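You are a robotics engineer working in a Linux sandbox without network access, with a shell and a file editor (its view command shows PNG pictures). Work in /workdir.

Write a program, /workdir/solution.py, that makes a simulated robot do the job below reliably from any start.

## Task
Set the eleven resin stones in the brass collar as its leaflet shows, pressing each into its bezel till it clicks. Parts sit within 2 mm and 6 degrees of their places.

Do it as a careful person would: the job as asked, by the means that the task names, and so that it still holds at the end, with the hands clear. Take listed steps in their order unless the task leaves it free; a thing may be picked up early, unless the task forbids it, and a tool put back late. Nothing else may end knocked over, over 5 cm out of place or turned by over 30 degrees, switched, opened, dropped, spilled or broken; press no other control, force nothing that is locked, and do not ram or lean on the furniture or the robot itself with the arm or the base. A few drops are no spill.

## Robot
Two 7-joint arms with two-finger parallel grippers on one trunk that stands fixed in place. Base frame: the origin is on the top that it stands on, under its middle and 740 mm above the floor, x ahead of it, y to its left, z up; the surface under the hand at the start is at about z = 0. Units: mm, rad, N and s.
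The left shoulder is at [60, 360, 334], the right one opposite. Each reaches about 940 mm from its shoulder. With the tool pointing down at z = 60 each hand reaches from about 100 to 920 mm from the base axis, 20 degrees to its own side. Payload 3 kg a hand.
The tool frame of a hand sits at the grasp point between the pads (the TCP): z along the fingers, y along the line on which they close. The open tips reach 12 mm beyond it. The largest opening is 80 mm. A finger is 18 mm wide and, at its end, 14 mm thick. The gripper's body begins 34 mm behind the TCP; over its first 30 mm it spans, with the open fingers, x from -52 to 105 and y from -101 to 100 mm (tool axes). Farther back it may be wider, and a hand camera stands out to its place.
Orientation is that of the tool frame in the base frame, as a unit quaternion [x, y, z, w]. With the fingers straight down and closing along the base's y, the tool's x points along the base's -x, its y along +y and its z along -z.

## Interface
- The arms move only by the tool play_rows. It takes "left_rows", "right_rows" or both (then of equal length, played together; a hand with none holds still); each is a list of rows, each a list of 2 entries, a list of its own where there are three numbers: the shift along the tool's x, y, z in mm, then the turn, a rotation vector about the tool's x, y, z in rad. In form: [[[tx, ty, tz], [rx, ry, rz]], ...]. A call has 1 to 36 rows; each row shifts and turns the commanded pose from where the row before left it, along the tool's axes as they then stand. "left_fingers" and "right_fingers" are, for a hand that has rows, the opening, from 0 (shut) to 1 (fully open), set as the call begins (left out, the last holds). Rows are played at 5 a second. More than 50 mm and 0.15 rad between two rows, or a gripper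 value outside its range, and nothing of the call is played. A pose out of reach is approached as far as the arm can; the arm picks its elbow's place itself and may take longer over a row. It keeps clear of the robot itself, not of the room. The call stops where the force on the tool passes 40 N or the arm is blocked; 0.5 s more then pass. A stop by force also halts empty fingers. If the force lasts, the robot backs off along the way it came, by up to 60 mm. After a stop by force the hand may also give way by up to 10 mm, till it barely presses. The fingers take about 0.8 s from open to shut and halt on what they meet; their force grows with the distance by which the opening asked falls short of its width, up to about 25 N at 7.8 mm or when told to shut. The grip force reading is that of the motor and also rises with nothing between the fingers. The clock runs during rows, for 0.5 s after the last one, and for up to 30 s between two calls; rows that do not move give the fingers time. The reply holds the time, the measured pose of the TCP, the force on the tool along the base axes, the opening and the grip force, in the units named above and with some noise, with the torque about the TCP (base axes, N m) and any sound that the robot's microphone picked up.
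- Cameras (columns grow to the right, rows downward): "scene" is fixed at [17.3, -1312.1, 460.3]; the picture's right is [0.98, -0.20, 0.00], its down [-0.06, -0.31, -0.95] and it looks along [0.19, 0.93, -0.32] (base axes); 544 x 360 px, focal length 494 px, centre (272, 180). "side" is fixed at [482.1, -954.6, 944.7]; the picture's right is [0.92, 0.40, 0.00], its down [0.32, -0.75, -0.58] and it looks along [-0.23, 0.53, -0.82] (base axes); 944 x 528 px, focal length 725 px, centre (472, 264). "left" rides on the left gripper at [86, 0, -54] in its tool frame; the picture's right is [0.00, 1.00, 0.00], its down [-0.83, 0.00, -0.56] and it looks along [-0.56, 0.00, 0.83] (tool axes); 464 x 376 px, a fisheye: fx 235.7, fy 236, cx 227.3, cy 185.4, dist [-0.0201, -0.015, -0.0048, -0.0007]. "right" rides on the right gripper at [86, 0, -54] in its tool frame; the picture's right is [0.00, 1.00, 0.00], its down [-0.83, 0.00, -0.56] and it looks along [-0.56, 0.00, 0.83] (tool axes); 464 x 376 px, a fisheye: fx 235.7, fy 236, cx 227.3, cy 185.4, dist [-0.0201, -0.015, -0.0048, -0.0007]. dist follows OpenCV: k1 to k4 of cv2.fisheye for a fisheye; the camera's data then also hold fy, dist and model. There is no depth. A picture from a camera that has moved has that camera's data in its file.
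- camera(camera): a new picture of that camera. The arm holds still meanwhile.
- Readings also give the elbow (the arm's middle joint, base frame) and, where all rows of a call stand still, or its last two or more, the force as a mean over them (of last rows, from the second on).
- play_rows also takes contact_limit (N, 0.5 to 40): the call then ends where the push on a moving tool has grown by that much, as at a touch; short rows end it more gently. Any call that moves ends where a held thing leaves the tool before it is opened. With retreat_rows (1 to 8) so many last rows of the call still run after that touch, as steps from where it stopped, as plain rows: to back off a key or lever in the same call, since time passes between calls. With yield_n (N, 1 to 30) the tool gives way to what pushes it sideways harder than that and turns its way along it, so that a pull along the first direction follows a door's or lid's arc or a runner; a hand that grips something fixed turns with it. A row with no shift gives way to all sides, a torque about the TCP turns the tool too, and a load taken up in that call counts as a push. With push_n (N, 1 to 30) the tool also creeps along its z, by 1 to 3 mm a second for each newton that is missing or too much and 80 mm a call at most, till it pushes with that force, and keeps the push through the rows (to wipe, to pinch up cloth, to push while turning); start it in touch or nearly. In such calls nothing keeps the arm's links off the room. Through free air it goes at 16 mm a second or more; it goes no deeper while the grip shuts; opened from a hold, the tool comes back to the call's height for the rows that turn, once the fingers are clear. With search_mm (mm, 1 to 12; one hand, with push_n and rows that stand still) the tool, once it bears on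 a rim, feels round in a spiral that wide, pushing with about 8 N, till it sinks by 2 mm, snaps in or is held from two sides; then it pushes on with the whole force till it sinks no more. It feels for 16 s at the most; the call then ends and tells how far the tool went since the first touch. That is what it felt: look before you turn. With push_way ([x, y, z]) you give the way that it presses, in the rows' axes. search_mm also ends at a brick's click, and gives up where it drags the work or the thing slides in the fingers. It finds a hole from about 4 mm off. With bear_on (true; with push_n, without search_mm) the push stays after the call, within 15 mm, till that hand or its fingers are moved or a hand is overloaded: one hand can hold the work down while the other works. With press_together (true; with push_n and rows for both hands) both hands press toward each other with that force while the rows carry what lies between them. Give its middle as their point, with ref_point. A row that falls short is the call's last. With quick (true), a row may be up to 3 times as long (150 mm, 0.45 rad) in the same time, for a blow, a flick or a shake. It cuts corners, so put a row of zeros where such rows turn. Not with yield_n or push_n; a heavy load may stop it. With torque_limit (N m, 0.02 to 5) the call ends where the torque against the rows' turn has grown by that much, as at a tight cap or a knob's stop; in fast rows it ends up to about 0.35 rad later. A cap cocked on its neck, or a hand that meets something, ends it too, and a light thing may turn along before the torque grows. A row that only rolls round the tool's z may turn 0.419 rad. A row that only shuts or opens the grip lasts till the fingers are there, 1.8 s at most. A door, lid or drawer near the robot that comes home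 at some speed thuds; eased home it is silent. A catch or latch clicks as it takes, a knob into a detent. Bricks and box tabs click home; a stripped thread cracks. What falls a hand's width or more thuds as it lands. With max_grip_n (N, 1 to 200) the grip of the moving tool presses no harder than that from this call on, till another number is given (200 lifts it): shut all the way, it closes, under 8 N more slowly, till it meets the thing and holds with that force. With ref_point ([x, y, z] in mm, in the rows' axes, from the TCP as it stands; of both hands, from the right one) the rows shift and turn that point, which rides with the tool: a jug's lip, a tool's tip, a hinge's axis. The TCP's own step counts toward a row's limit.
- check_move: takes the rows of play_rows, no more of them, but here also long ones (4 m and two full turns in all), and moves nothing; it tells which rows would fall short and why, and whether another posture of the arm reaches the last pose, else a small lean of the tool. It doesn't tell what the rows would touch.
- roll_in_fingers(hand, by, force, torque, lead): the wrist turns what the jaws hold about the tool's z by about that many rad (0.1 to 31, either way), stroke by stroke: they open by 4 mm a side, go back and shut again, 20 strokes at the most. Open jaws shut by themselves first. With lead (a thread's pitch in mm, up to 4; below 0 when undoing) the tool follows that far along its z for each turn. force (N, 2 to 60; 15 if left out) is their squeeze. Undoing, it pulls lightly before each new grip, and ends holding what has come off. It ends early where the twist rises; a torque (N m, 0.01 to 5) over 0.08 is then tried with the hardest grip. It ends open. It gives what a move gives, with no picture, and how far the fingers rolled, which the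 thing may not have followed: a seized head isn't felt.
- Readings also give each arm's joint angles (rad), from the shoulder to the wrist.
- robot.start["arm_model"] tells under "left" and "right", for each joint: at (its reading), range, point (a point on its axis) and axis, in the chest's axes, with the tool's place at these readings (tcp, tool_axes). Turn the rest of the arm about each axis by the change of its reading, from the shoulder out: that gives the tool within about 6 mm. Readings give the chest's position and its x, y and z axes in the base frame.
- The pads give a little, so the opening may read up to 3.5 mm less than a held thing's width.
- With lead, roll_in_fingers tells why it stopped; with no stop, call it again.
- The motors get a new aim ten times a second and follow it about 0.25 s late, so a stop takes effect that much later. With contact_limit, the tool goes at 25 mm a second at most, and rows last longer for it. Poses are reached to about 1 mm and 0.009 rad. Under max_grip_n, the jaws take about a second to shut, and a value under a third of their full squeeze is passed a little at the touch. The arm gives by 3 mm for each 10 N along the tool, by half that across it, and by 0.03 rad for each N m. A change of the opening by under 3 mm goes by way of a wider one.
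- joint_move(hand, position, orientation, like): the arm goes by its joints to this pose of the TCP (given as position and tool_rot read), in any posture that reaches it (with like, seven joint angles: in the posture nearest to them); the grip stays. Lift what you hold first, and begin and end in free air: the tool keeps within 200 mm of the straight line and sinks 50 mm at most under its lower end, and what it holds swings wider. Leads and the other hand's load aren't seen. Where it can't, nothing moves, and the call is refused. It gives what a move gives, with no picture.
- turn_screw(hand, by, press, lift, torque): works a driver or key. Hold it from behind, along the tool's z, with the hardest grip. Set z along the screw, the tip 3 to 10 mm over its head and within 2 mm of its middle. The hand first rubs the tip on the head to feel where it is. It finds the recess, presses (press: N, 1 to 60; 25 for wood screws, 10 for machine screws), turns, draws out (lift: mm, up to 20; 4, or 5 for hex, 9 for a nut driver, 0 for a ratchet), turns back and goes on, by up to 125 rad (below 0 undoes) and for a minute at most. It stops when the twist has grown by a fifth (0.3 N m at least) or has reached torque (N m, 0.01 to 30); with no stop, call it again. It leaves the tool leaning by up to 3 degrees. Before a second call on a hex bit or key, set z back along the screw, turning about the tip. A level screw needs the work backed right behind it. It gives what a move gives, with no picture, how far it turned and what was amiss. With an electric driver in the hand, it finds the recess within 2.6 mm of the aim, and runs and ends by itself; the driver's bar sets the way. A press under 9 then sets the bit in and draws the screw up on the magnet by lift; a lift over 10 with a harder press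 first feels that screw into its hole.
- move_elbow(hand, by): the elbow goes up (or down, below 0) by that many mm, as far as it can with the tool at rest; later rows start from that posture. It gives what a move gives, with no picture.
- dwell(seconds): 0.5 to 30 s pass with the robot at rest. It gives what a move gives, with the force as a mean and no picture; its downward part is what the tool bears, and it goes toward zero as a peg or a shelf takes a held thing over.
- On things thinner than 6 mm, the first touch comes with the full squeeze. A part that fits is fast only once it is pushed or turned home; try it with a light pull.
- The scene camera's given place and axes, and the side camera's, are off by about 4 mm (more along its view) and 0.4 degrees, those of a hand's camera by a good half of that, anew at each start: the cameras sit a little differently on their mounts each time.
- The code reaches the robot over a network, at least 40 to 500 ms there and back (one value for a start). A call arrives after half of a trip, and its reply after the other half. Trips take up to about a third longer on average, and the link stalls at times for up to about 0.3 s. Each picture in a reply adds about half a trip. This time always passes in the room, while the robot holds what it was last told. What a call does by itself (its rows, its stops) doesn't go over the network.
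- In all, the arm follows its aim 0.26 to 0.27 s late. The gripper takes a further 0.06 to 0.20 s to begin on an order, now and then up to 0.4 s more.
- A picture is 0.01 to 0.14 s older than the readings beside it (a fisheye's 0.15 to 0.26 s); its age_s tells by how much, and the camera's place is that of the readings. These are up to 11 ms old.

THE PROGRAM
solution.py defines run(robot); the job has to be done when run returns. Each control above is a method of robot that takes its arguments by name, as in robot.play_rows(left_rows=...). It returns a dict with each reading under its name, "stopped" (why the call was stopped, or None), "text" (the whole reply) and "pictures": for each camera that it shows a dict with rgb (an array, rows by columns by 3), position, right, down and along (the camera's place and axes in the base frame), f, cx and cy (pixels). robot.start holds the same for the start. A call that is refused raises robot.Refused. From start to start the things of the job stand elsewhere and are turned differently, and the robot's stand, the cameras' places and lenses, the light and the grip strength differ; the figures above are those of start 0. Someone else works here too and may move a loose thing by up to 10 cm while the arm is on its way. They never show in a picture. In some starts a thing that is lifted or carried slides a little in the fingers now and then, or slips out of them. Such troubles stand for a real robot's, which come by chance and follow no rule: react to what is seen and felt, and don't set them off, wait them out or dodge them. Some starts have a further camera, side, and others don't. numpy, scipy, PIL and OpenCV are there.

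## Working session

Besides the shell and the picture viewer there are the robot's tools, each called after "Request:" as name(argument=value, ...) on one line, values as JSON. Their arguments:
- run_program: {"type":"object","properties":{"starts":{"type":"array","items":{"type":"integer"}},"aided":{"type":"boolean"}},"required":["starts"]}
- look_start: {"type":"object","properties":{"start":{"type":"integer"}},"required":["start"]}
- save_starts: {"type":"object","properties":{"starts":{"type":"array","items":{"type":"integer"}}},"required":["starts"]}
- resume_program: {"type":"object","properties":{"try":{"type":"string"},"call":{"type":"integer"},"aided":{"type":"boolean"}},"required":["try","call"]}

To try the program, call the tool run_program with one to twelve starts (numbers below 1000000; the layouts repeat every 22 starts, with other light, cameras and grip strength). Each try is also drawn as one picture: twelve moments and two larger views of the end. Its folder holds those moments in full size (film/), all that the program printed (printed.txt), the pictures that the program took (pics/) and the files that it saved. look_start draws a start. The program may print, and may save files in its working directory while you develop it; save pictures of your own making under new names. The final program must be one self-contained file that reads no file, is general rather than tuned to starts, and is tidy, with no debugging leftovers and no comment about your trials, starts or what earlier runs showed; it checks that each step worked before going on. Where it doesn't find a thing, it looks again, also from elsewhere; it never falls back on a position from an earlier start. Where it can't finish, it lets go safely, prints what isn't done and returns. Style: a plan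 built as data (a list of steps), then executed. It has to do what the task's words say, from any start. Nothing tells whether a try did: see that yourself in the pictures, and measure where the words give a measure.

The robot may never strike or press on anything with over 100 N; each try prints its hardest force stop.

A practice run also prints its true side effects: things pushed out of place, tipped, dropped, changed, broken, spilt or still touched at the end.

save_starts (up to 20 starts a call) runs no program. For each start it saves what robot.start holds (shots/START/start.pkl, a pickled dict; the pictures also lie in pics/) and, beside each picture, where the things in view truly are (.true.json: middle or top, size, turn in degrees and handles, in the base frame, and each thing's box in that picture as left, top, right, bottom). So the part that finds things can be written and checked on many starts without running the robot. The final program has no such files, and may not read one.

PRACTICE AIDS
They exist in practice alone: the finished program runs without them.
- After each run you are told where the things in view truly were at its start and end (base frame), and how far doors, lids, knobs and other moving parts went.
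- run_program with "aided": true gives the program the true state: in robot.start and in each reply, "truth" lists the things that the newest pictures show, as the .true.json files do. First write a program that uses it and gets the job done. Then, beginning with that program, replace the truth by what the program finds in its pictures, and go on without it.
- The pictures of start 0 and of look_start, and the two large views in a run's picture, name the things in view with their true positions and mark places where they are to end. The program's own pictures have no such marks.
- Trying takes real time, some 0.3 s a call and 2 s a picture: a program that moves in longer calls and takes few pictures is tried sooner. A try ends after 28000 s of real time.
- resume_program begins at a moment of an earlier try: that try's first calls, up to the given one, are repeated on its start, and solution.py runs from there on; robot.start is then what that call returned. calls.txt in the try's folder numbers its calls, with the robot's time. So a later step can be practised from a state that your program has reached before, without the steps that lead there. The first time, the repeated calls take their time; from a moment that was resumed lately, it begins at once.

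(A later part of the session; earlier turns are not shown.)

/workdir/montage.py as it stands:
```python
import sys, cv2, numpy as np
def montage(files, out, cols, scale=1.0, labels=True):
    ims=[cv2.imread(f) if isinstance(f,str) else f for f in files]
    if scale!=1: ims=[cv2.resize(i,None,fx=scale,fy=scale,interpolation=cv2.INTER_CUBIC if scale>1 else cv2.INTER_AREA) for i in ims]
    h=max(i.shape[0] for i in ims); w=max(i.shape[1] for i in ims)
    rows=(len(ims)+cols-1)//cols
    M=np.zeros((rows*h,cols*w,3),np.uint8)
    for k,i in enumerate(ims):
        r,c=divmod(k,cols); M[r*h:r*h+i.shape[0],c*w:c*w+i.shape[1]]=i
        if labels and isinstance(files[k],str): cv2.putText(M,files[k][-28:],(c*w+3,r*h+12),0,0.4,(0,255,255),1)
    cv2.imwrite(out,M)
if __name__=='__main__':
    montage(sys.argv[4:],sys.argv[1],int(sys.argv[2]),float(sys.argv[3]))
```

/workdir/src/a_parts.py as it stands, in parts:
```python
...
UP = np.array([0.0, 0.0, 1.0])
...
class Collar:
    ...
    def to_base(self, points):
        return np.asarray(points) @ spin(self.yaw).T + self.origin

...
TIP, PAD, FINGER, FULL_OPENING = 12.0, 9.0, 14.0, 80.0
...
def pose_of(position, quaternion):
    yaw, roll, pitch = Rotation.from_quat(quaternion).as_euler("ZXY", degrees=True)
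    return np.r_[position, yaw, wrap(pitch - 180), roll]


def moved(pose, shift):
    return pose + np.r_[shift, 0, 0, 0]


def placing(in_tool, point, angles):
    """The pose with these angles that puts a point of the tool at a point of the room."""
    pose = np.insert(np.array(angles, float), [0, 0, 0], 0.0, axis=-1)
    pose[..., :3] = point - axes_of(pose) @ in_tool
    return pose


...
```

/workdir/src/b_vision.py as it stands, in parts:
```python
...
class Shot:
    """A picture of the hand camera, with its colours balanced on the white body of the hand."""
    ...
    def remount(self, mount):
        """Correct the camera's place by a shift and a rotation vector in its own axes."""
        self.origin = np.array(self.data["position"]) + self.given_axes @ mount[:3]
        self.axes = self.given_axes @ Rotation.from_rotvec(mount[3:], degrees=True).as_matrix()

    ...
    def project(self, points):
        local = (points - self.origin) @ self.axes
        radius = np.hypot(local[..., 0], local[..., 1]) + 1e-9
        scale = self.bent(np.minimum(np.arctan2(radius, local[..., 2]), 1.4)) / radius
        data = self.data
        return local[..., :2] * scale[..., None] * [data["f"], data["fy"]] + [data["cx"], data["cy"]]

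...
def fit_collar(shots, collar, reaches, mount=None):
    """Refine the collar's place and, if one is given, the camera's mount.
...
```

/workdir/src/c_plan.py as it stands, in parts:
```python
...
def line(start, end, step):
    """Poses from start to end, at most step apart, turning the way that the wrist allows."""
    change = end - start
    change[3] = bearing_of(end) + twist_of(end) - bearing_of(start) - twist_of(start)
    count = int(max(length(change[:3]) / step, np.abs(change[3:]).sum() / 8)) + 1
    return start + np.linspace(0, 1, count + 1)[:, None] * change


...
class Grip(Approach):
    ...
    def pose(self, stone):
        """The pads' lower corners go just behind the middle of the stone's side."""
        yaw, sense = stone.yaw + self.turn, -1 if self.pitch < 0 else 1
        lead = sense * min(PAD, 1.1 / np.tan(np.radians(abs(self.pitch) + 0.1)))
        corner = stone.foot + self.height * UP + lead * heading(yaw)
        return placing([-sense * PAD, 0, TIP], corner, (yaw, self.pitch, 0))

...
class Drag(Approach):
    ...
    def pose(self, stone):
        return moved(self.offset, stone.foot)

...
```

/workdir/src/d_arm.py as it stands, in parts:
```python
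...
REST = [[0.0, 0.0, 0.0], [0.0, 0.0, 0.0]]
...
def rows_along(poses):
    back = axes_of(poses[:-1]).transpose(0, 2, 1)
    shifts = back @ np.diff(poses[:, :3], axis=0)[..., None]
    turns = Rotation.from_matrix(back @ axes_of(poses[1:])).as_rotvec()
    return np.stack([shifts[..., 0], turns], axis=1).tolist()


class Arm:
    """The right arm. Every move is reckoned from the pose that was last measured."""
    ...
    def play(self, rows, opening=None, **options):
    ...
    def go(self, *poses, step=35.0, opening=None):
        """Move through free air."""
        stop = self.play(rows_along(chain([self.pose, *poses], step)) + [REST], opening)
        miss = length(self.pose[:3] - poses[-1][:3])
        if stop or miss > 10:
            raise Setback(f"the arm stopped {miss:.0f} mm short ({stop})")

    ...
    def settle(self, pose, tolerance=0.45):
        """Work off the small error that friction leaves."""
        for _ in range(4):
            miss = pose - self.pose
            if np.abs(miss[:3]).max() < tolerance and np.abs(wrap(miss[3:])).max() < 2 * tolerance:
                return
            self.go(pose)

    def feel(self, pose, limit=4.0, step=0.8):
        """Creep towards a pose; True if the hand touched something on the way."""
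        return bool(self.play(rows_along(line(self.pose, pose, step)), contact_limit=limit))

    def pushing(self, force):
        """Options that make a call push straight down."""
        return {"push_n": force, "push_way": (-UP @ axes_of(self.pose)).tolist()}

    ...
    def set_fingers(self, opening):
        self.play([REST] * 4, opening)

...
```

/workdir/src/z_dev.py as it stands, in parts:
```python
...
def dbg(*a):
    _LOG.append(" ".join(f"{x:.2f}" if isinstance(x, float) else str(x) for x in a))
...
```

```bash
cd /workdir && L=runs/013_start33/log.txt; grep -E '#64 ' $L; grep -n -B12 -A3 SETBACK $L | cut -c1-230; cat > dv.py <<'EOF'
import pickle,glob,time,sys,collections,re
exec(open('src/a_parts.py').read()+open('src/b_vision.py').read())
from montage import montage
np.set_printoptions(suppress=True,linewidth=200,precision=2)
def load(d):
    pics=pickle.load(open(d+'/pics.pkl','rb')); log=open(d+'/log.txt').read()
    return pics,log
def nums(s): return [float(x) for x in re.findall(r'-?\d+\.?\d*',s)]
def mount_of(log):
    m=re.search(r'^mount (.*)',log,re.M)
    return np.array(nums(m.group(1))) if m else np.zeros(6)
def shot(p,m=np.zeros(6)): return Shot(p,pose_of(p['tcp'],p['quat']),p['gap'],m)
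def held_pics(log):
    L=log.split('\n'); return [int(L[i-1].split()[-1]) for i,l in enumerate(L) if l.startswith('collar ')]
def crop(img,c,r=45,k=4):
    x,y=int(c[0]),int(c[1]); P=cv2.copyMakeBorder(img,r,r,r,r,0)[y:y+2*r,x:x+2*r]
    return cv2.resize(P.clip(0,255).astype(np.uint8)[...,::-1],None,fx=k,fy=k,interpolation=cv2.INTER_CUBIC)
EOF
python - <<'EOF'
from dv import *
pics,log=load('runs/013_start33'); H=held_pics(log); ims=[]
for k in H:
    s=shot(pics[k]); ims.append(crop(s.rgb,s.project(np.array(pics[k]['tcp'])-[0,0,13]),50,3))
ims.append(cv2.resize(pics[H[-2]]['rgb'][...,::-1],(370,300))[:,35:335])
montage(ims,'v/a.png',4)
EOF
```

```text
  #64 rows=3 search_mm=2.5 push_n=14 t92 [ 301.9 -390.4   43.    -5.6   25.     0.2] F[-2.1  0.8  8.8] g19.7 q3 -0.1 the right tool went since the first touch: [0.0, 0.0, -0.8] | stopped in row 3 (right hand): it sank and bears again, or is held from two sides; the commanded pose is now the measured one
261-  #200 rows=3 t319 [ 359.5 -309.5   64.8   -9.3   25.     0.1] F[ 0.5 -1.1 -0.6] g0.1 q3 0.1 
262-SET left red 1
263-===== set the right red stone 0
264-  #202 rows=11 fingers=0.3 t325 [ 221.2 -545.7   67.2  -54.1   24.7   -0. ] F[-0.9 -0.5  0. ] g24.5 q3 -0.4 
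265-  #203 rows=1 t326 [ 221.4 -545.7   67.3  -54.1   24.7   -0. ] F[-0.  -0.2  0. ] g24.5 q3 -0.4 
266-  #204 picture 21
267-seen ['re[ 209.9 -529. ]-7/0.98', 'bl[ 135.9 -547.1]1/0.62'] of 5
268-look red [ 209.9 -529.     1.3] minus truth [ 0.9 -1.   1.3] 0.00 0.98
269-WAY Grip(turn=np.float64(-50.0), pitch=25, lean=1.0, play=4.0, height=3.8, lowest=0.0)
270-  #205 rows=3 t329 [ 212.6 -532.5   33.8  -54.1   24.7   -0. ] F[-0.4  0.   0. ] g24.5 q3 -0.4 
271-  #206 rows=2 t330 [ 213.3 -533.6   33.7  -53.5   25.2    0.2] F[-0.7  0.5  0.2] g24.5 q3 -0.4 
272-  #207 rows=8 contact_limit=5 t332 [ 210.9 -530.6   24.4  -54.1   24.8   -0.1] F[-0.3 -0.1 -0.4] g23.6 q3 -0.3 stopped in row 7 (right hand): the force on the tool changed by as much as was asked; the commanded pose now lies o
273:SETBACK the fingers met something beside the red stone
274-===== set the right red stone 1
275-  #208 rows=4 fingers=0.37 t334 [ 209.2 -532.1   25.4  -54.1   24.8   -0.2] F[-7.4 -5.2  2.5] g28.8 q3 -0.3 
276-  #209 rows=5 t335 [ 211.1 -529.5   66.2  -54.1   24.8   -0.1] F[-0.3 -0.6  1.1] g29.8 q3 -0.4 
```

View /workdir/v/a.png

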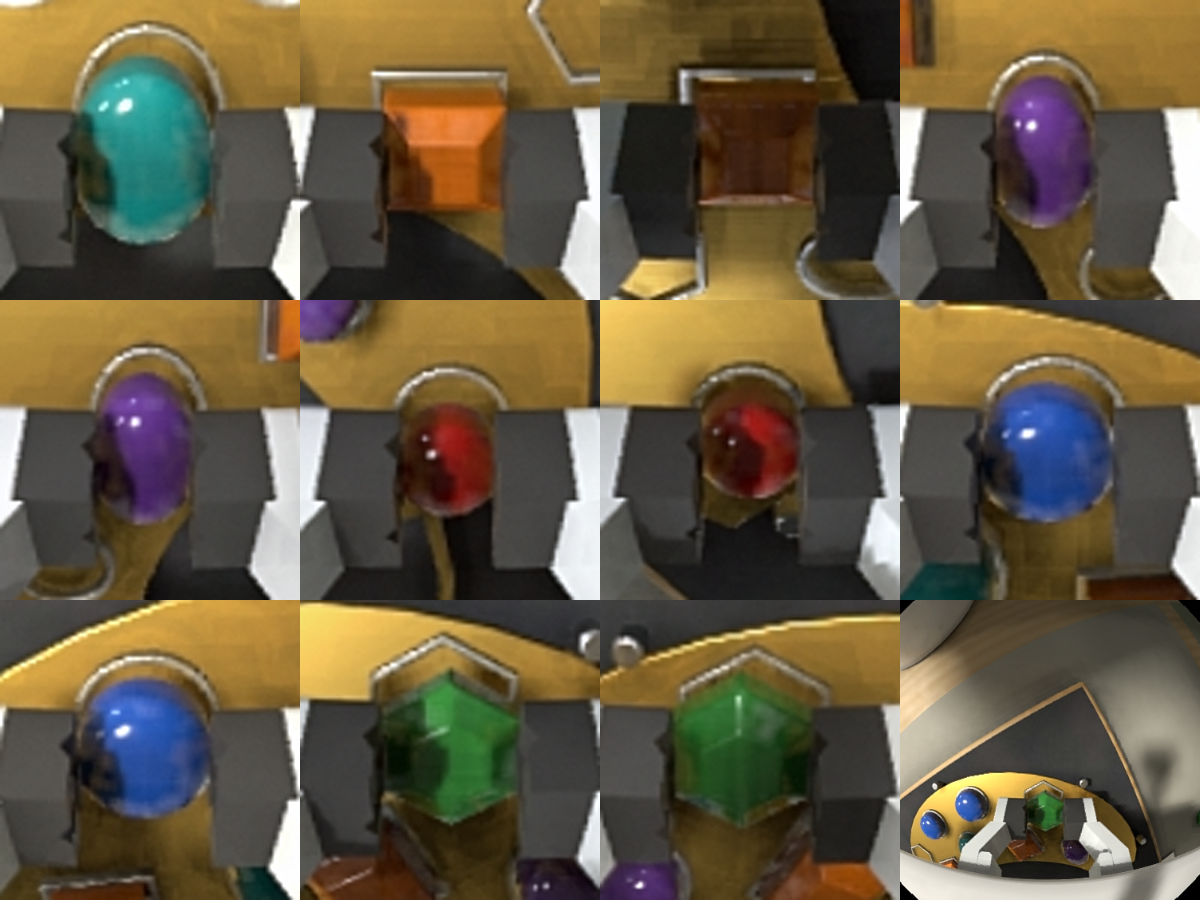

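```bash
cd /workdir && cat > exp2.py <<'EOF'

def run(robot):
    arm=Arm(robot); dbg(arm.pose,arm.gap)
    seat=np.array([301.9,-390.4,43.6,-5.6,25,0])
    def pull(tag):
        arm.set_fingers(27); arm.go(moved(seat,8*UP),step=10); arm.settle(moved(seat,5*UP)); arm.feel(seat,3,.6); arm.set_fingers(0)
        dbg(tag,'pull stopped',arm.feel(moved(arm.pose,5*UP),5,.4),arm.pose)
    pull('first')
    if arm.pose[2]>46: arm.feel(moved(seat,-2*UP),8,.5)
    arm.set_fingers(27); arm.go(moved(arm.pose,22*UP),step=10); arm.set_fingers(0)
    top=np.array([301.8,-390.5,37.3])
    a,b=(placing([-PAD,0,TIP],top+r*UP,(0,25,0)) for r in (6,-5))
    arm.go(a); arm.settle(a,.9); arm.feel(b,16,.5); dbg('press',arm.pose[2]-b[2]-5,arm.clicks)
    arm.go(moved(arm.pose,20*UP),step=10); arm.shot()
    pull('second'); arm.set_fingers(27); arm.go(moved(arm.pose,30*UP),step=10)
    # finger outline against the board's left edge
    arm.go(np.array([335,-215,80,0,0,0.]),opening=0)
    for z in (30,27,24,21,18,15.5):
        p=np.array([335,-232,z,0,0,0.]); arm.go(p,step=15); arm.settle(p,.7)
        arm.feel(moved(p,[0,-30,0]),2.5,.8); q=arm.pose; dbg('z_tool %.1f thickness %.1f'%(q[2]-20.3,q[1]-(-390.4+123)),q)
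        arm.go(p)
    arm.go(moved(p,60*UP))
EOF
cat src/a_parts.py src/b_vision.py src/c_plan.py src/d_arm.py exp2.py src/z_dev.py > solution.py; sed -n 60,68p runs/013_start33/calls.txt | cut -c1-120
```

```text
60 85.3 s play_rows
61 86.5 s play_rows
62 87.6 s play_rows
63 89.8 s play_rows
64 92.1 s play_rows
65 93.8 s play_rows
66 95.2 s play_rows
67 97.2 s play_rows
68 98.3 s play_rows
```

Request:
resume_program(try="013_start33", call=66, aided=true)

```text
start 33: the program ran to its end; ended at 204 s after 51 calls; force stops 0; side effects: none; picture: runs/014_start33/film.png
truly, at the start (base frame, mm): oval teal stone middle [336.0, -634.0, 6.0], turned -40.0 degrees; square orange stone middle [298.0, -160.0, 6.0], turned -37.0 degrees; square orange stone middle [308.0, -546.0, 6.0], turned -94.0 degrees; oval purple stone middle [265.0, -569.0, 6.0], turned -66.0 degrees; oval purple stone middle [288.0, -218.0, 6.0], turned -125.0 degrees; round red stone middle [209.0, -528.0, 6.0], turned -96.0 degrees; round red stone middle [411.0, -148.0, 6.0], turned -105.0 degrees; round blue stone middle [340.0, -209.0, 6.0], turned -65.0 degrees; round blue stone middle [136.0, -546.0, 6.0], turned -81.0 degrees; six-sided green stone middle [413.0, -192.0, 6.0], turned -71.0 degrees; six-sided green stone middle [160.0, -215.0, 6.0], turned -52.0 degrees; collar leaflet middle [592.0, -382.0, 133.0], turned -89.0 degrees; brass collar middle [358.0, -390.0, 23.0], turned -90.0 degrees; blue thread spool middle [475.0, 90.0, 18.0], turned -90.0 degrees; loom leaflet middle [614.0, 205.0, 133.0], turned -90.0 degrees; warp roller middle [373.0, 10.0, 12.0], turned -90.0 degrees
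truly, at the end (base frame, mm): oval teal stone middle [301.0, -391.0, 30.0], turned -95.0 degrees; square orange stone middle [298.0, -160.0, 6.0], turned -37.0 degrees; square orange stone middle [308.0, -546.0, 6.0], turned -94.0 degrees; oval purple stone middle [265.0, -569.0, 6.0], turned -66.0 degrees; oval purple stone middle [288.0, -218.0, 6.0], turned -125.0 degrees; round red stone middle [209.0, -528.0, 6.0], turned -96.0 degrees; round red stone middle [411.0, -148.0, 6.0], turned -105.0 degrees; round blue stone middle [341.0, -208.0, 6.0], turned -60.0 degrees; round blue stone middle [136.0, -546.0, 6.0], turned -81.0 degrees; six-sided green stone middle [413.0, -192.0, 6.0], turned -71.0 degrees; six-sided green stone middle [160.0, -215.0, 6.0], turned -52.0 degrees; brass collar middle [358.0, -391.0, 23.0], turned -90.0 degrees; comb bar middle [365.0, -50.0, 10.0], turned -90.0 degrees; loom cheek middle [264.0, -14.0, 26.0], turned -86.0 degrees; warp roller middle [373.0, 10.0, 12.0], turned -90.0 degrees; loom cheek middle [206.0, -14.0, 26.0], turned -94.0 degrees
```

```bash
cd /workdir && cut -c1-170 runs/014_start33/log.txt | grep -vE 'rows=[12] t'
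```

```text
[ 301.6 -390.4   65.5   -5.7   25.1   -0.2] 25.40
  #1 rows=4 fingers=0.34 t95 [ 301.6 -390.3   65.4   -5.7   25.1   -0.2] F[ 0.1 -0.1 -0.3] g27.1 q3 -0.1 
  #2 rows=3 t97 [ 301.7 -390.6   52.    -5.7   25.1   -0.2] F[-0.4 -0.3 -0.3] g27.1 q3 -0.1 
  #4 rows=8 contact_limit=3 t100 [ 302.7 -390.7   44.1   -5.4   24.9   -0. ] F[-1.4 -0.6  0. ] g27.1 q3 -0.1 
  #5 rows=4 fingers=0.0 t102 [ 302.7 -390.6   44.2   -5.4   24.9   -0. ] F[0.2 0.1 0.1] g19.5 q3 -0.1 
  #6 rows=13 contact_limit=5 t105 [ 301.8 -389.4   48.4   -5.4   24.9   -0. ] F[ 0.8  0.  -1.4] g19.5 q3 -0.1 
first pull stopped False [ 301.8 -389.4   48.4   -5.4   24.9   -0. ]
  #7 rows=14 contact_limit=8 t109 [ 302.1 -390.9   44.2   -5.4   24.9   -0. ] F[ 0.2  0.6 -0.6] g19.5 q3 -0.1 stopped in row 14 (right hand): the force on the tool change
  #8 rows=4 fingers=0.34 t111 [ 302.2 -391.8   44.2   -5.4   24.9   -0. ] F[0.  0.  0.3] g26.4 q3 -0.1 
  #9 rows=4 t112 [ 301.7 -391.3   67.1   -5.4   24.8   -0. ] F[-0.4 -0.2 -0.3] g26.4 q3 -0.1 
  #10 rows=4 fingers=0.0 t114 [ 301.7 -391.2   67.    -5.4   24.8   -0. ] F[0.2 0.1 0. ] g0.0 q3 -0.1 
  #12 rows=22 contact_limit=16 t120 [ 300.2 -390.6   50.4    0.1   25.3    0. ] F[-1.2 -3.4  7.4] g0.0 q3 -0.1 
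press -1.58 0
  #13 rows=4 t122 [ 299.  -390.7   67.4    0.1   25.3    0.1] F[ 0.1 -0.2  0.2] g0.0 q3 -0.1 
  #15 picture 0
  #16 rows=4 fingers=0.34 t125 [ 299.1 -390.6   67.3    0.1   25.3    0.1] F[-0.  -0.1 -0. ] g26.8 q3 -0.1 
  #17 rows=3 t127 [ 302.2 -390.4   52.5   -5.5   25.    -0.4] F[ 0.3  0.  -0.6] g26.8 q3 -0.1 
  #21 rows=9 contact_limit=3 t133 [ 301.8 -390.3   44.6   -5.6   25.3    0. ] F[ 0.6  0.5 -0.2] g26.8 q3 -0.1 
  #22 rows=4 fingers=0.0 t134 [ 301.  -390.2   44.6   -5.8   25.2    0. ] F[0.3 0.6 0. ] g19.8 q3 -0.1 
  #23 rows=13 contact_limit=5 t138 [ 300.6 -391.    47.3   -5.8   25.3   -0. ] F[ 0.4 -0.1 -2.8] g19.8 q3 -0.1 
second pull stopped False [ 300.6 -391.    47.3   -5.8   25.3   -0. ]
  #24 rows=4 fingers=0.34 t140 [ 300.3 -390.9   48.4   -5.8   25.3   -0. ] F[ 0.   0.1 -0.2] g26.4 q3 -0.1 
  #25 rows=5 t142 [ 300.4 -390.5   78.7   -5.8   25.3   -0. ] F[ 0.   0.3 -1.3] g26.4 q3 -0.1 
  #26 rows=7 fingers=0.0 t144 [ 334.7 -214.5   79.6   -0.     0.1    0.2] F[-0.4  0.5  0.5] g0.0 q3 0.3 
  #27 rows=5 t145 [ 335.2 -233.6   30.6    0.1   -0.2    0.1] F[ 0.  -0.1 -0.2] g0.0 q3 -0.1 
  #29 rows=36 contact_limit=2.5 t153 [ 334.6 -251.6   29.8   -0.     0.    -0.2] F[-0.4 -0.5 -0.1] g0.0 q3 -0.1 stopped in row 27 (right hand): the force on the tool chan
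z_tool 9.5 thickness 15.8 [ 334.6 -251.6   29.8   -0.     0.    -0.2]
  #33 rows=36 contact_limit=2.5 t162 [ 335.  -251.6   26.7   -0.     0.     0.3] F[0.6 1.3 0.4] g0.0 q3 -0.1 stopped in row 28 (right hand): the force on the tool changed
z_tool 6.4 thickness 15.8 [ 335.  -251.6   26.7   -0.     0.     0.3]
  #37 rows=36 contact_limit=2.5 t172 [ 333.7 -251.4   24.5   -0.     0.     0.3] F[-0.4  0.3 -0.2] g0.0 q3 -0.1 stopped in row 27 (right hand): the force on the tool chan
z_tool 4.2 thickness 16.0 [ 333.7 -251.4   24.5   -0.     0.     0.3]
  #43 rows=36 contact_limit=2.5 t184 [ 334.7 -251.7   19.8   -0.     0.5    0. ] F[-0.6  0.9 -0.3] g0.0 q3 -0.1 stopped in row 28 (right hand): the force on the tool chan
z_tool -0.5 thickness 15.7 [ 334.7 -251.7   19.8   -0.     0.5    0. ]
  #46 rows=36 contact_limit=2.5 t193 [ 335.4 -251.6   17.5   -0.     0.    -0.1] F[-0.6  0.7 -0.2] g0.0 q3 -0.1 stopped in row 27 (right hand): the force on the tool chan
z_tool -2.8 thickness 15.8 [ 335.4 -251.6   17.5   -0.     0.    -0.1]
  #49 rows=36 contact_limit=2.5 t201 [ 336.3 -251.5   16.4   -0.     0.    -0.1] F[ 0.1 -0.2 -0.2] g0.0 q3 -0.1 stopped in row 28 (right hand): the force on the tool chan
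z_tool -3.9 thickness 15.9 [ 336.3 -251.5   16.4   -0.     0.    -0.1]
  #51 rows=3 t204 [ 334.2 -232.5   77.1   -0.    -0.1    0. ] F[-0.5  0.  -0.2] g0.0 q3 0.3 
real time 53
```

```bash
cd /workdir && python - <<'EOF'
from dv import *
pics,log=load('runs/013_start33')
m=np.array([.7,2,3,0,0,0]); c=Collar(np.array([302.2,-390.3,1.3]),0)
S=[shot(p,m) for p in pics]
c,m,n=fit_collar(S[1:6],c,(5,3,2),np.zeros(6)); print(c,m,n)
for s in S: s.remount(m)
def rect(s,x0,x1,y0,y1,z,k=6):
    xs=x1-(np.arange((x1-x0)*k)+.5)/k; ys=y1-(np.arange((y1-y0)*k)+.5)/k
    X,Y=np.meshgrid(xs,ys,indexing='ij'); uv=s.project(c.to_base(np.dstack([X,Y,0*X+z]))).astype(np.float32)
    im=cv2.remap(s.rgb,uv[...,0],uv[...,1],cv2.INTER_CUBIC).clip(0,255).astype(np.uint8)[...,::-1].copy()
    cv2.rectangle(im,(int((y1-123)*k),int((x1-179)*k)),(int((y1+123)*k),int((x1+66)*k)),(0,0,255),1); return im
ims=[rect(S[21],-110,-40,-160,-90,19),rect(S[11],-100,-30,90,160,19),rect(S[2],-100,-30,-35,35,19),rect(S[3],-20,50,90,160,19),rect(S[1],-20,50,-160,-90,19),cv2.resize(pics[21]['rgb'][40:376,64:400,::-1],(420,420))]
montage(ims,'v/a.png',3)
EOF
```

```text
Collar(origin=array([ 302.16, -390.34,    1.3 ]), yaw=np.float64(-0.010343569694197315)) [ 0.69  2.04  3.02 -0.02  0.03 -0.03] 277.8
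```

View /workdir/v/a.png

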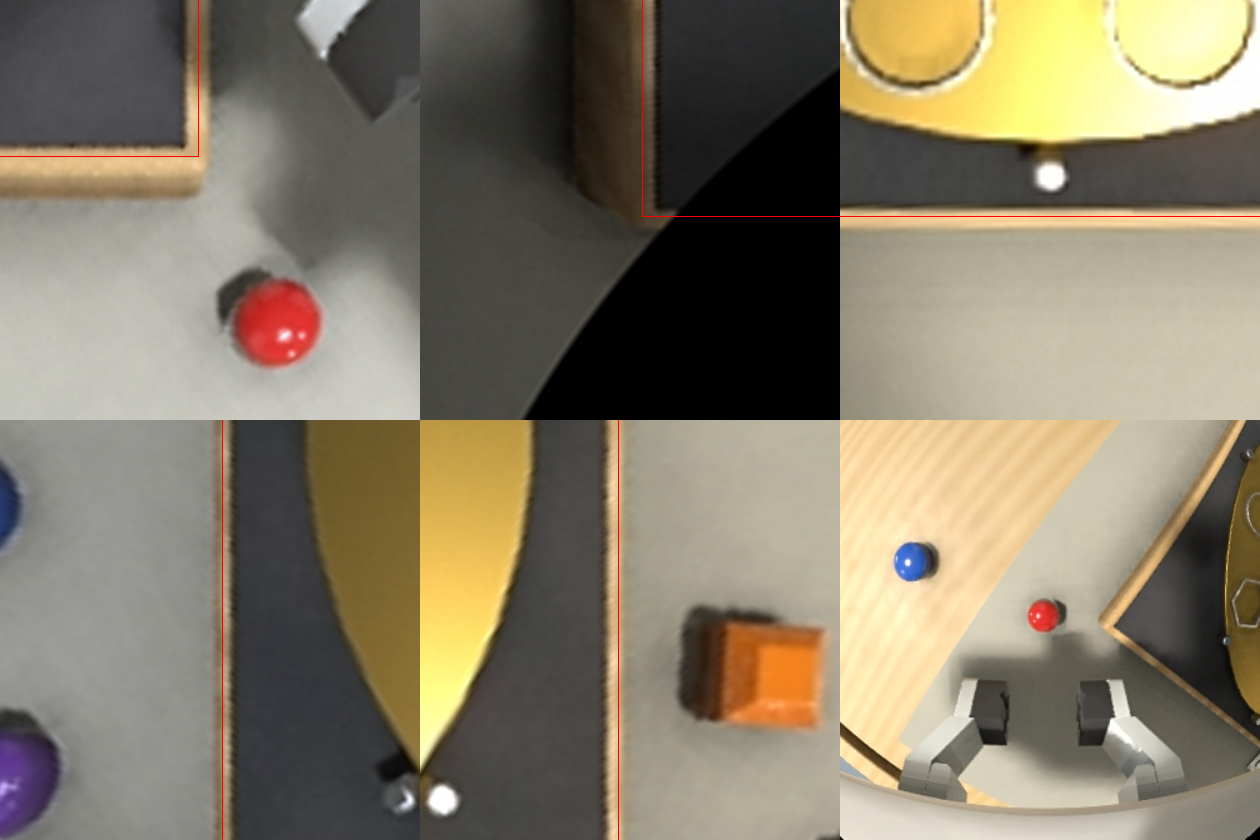

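```bash
cd /workdir && cat > exp2.py <<'EOF'

def run(robot):
    arm=Arm(robot); dbg(arm.pose,arm.gap)
    def T(tag):
        arm.shot(); dbg(tag,'clicks',arm.clicks,[(t['centre'],t['yaw']) for t in _TRUTH['now'] if 'teal stone' in t['name'] or t['name']=='brass collar'])
    seat=np.array([301.7,-390.5,42.9,-4.5,25,0])
    arm.settle(moved(seat,5*UP)); arm.feel(moved(seat,-2*UP),4,.6); T('touch')
    arm.play([REST]*8,**arm.pushing(10)); T('push')
    for k in range(7):
        if arm.clicks: break
        p=arm.pose; arm.play(rows_along(line(p,p+[0,0,0,1,0,0],3))+[REST]*2,**arm.pushing(10)); T('turn')
    for f in (3,6,10,15,20):
        st=arm.feel(moved(arm.pose,5*UP),f,.3); dbg('pull',f,st,arm.pose)
        if not st: break
    T('end'); arm.set_fingers(27); arm.go(moved(arm.pose,30*UP)); T('end')
EOF
cat src/a_parts.py src/b_vision.py src/c_plan.py src/d_arm.py exp2.py src/z_dev.py > solution.py
```

```text
(no output)
```

Request:
resume_program(try="013_start33", call=58, aided=true)

```text
start 33: the program ran to its end; ended at 107 s after 18 calls; force stops 0; side effects: none; picture: runs/015_start33/film.png
truly, at the start (base frame, mm): oval teal stone middle [336.0, -634.0, 6.0], turned -40.0 degrees; square orange stone middle [298.0, -160.0, 6.0], turned -37.0 degrees; square orange stone middle [308.0, -546.0, 6.0], turned -94.0 degrees; oval purple stone middle [265.0, -569.0, 6.0], turned -66.0 degrees; oval purple stone middle [288.0, -218.0, 6.0], turned -125.0 degrees; round red stone middle [209.0, -528.0, 6.0], turned -96.0 degrees; round red stone middle [411.0, -148.0, 6.0], turned -105.0 degrees; round blue stone middle [340.0, -209.0, 6.0], turned -65.0 degrees; round blue stone middle [136.0, -546.0, 6.0], turned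 -81.0 degrees; six-sided green stone middle [413.0, -192.0, 6.0], turned -71.0 degrees; six-sided green stone middle [160.0, -215.0, 6.0], turned -52.0 degrees; collar leaflet middle [592.0, -382.0, 133.0], turned -89.0 degrees; brass collar middle [358.0, -390.0, 23.0], turned -90.0 degrees; blue thread spool middle [475.0, 90.0, 18.0], turned -90.0 degrees; loom leaflet middle [614.0, 205.0, 133.0], turned -90.0 degrees; warp roller middle [373.0, 10.0, 12.0], turned -90.0 degrees
truly, at the end (base frame, mm): oval teal stone middle [302.0, -390.0, 30.0], turned -94.0 degrees; square orange stone middle [298.0, -160.0, 6.0], turned -37.0 degrees; square orange stone middle [308.0, -546.0, 6.0], turned -94.0 degrees; oval purple stone middle [265.0, -569.0, 6.0], turned -66.0 degrees; oval purple stone middle [288.0, -218.0, 6.0], turned -125.0 degrees; round red stone middle [209.0, -528.0, 6.0], turned -96.0 degrees; round red stone middle [411.0, -148.0, 6.0], turned -105.0 degrees; round blue stone middle [340.0, -209.0, 6.0], turned -65.0 degrees; round blue stone middle [136.0, -546.0, 6.0], turned -81.0 degrees; six-sided green stone middle [413.0, -192.0, 6.0], turned -71.0 degrees; six-sided green stone middle [160.0, -215.0, 6.0], turned -52.0 degrees; brass collar middle [358.0, -390.0, 23.0], turned -90.0 degrees; collar leaflet middle [592.0, -382.0, 133.0], turned -89.0 degrees; loom leaflet middle [614.0, 205.0, 133.0], turned -90.0 degrees; comb bar middle [365.0, -50.0, 10.0], turned -90.0 degrees; loom cheek middle [264.0, -14.0, 26.0], turned -86.0 degrees
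```

```bash
cd /workdir && cut -c1-170 runs/015_start33/log.txt | grep -vE 'rows=[12] t|picture'
```

```text
[ 302.1 -390.6   49.5   -0.1   25.    -0.1] 19.20
  #5 rows=13 contact_limit=4 t91 [ 301.5 -390.    42.7   -4.4   24.9   -0.3] F[-0.8  1.2  0.2] g19.2 q3 -0.1 heard: snap | stopped in row 13 (right hand): the force on th
touch clicks 1 [([302.0, -390.0, 30.0], -94.0), ([359.0, -390.0, 23.0], -90.0)]
  #8 rows=8 push_n=10 t94 [ 301.5 -390.    42.7   -4.4   25.1   -0.3] F[-2.6  0.4  9.9] g19.2 q3 -0.1 
push clicks 1 [([302.0, -390.0, 30.0], -94.0), ([359.0, -390.0, 23.0], -90.0)]
  #11 rows=17 contact_limit=3 t97 [ 301.5 -390.    42.7   -4.4   25.1   -0.3] F[-0.1 -0.1  0. ] g19.2 q3 -0.1 stopped in row 2 (right hand): the force on the tool changed
pull 3 True [ 301.5 -390.    42.7   -4.4   25.1   -0.3]
  #12 rows=17 contact_limit=6 t101 [ 301.7 -389.9   47.6   -4.4   25.2   -0.2] F[-3.3  1.6 -1.3] g19.2 q3 -0.1 
pull 6 False [ 301.7 -389.9   47.6   -4.4   25.2   -0.2]
end clicks 1 [([302.0, -390.0, 35.0], -94.0), ([359.0, -390.0, 26.0], -90.0)]
  #15 rows=4 fingers=0.34 t104 [ 302.9 -390.    48.6   -4.4   25.2   -0.2] F[-0.4  0.3 -0. ] g27.4 q3 -0.1 
end clicks 1 [([302.0, -390.0, 30.0], -94.0), ([358.0, -390.0, 23.0], -90.0)]
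real time 18
```

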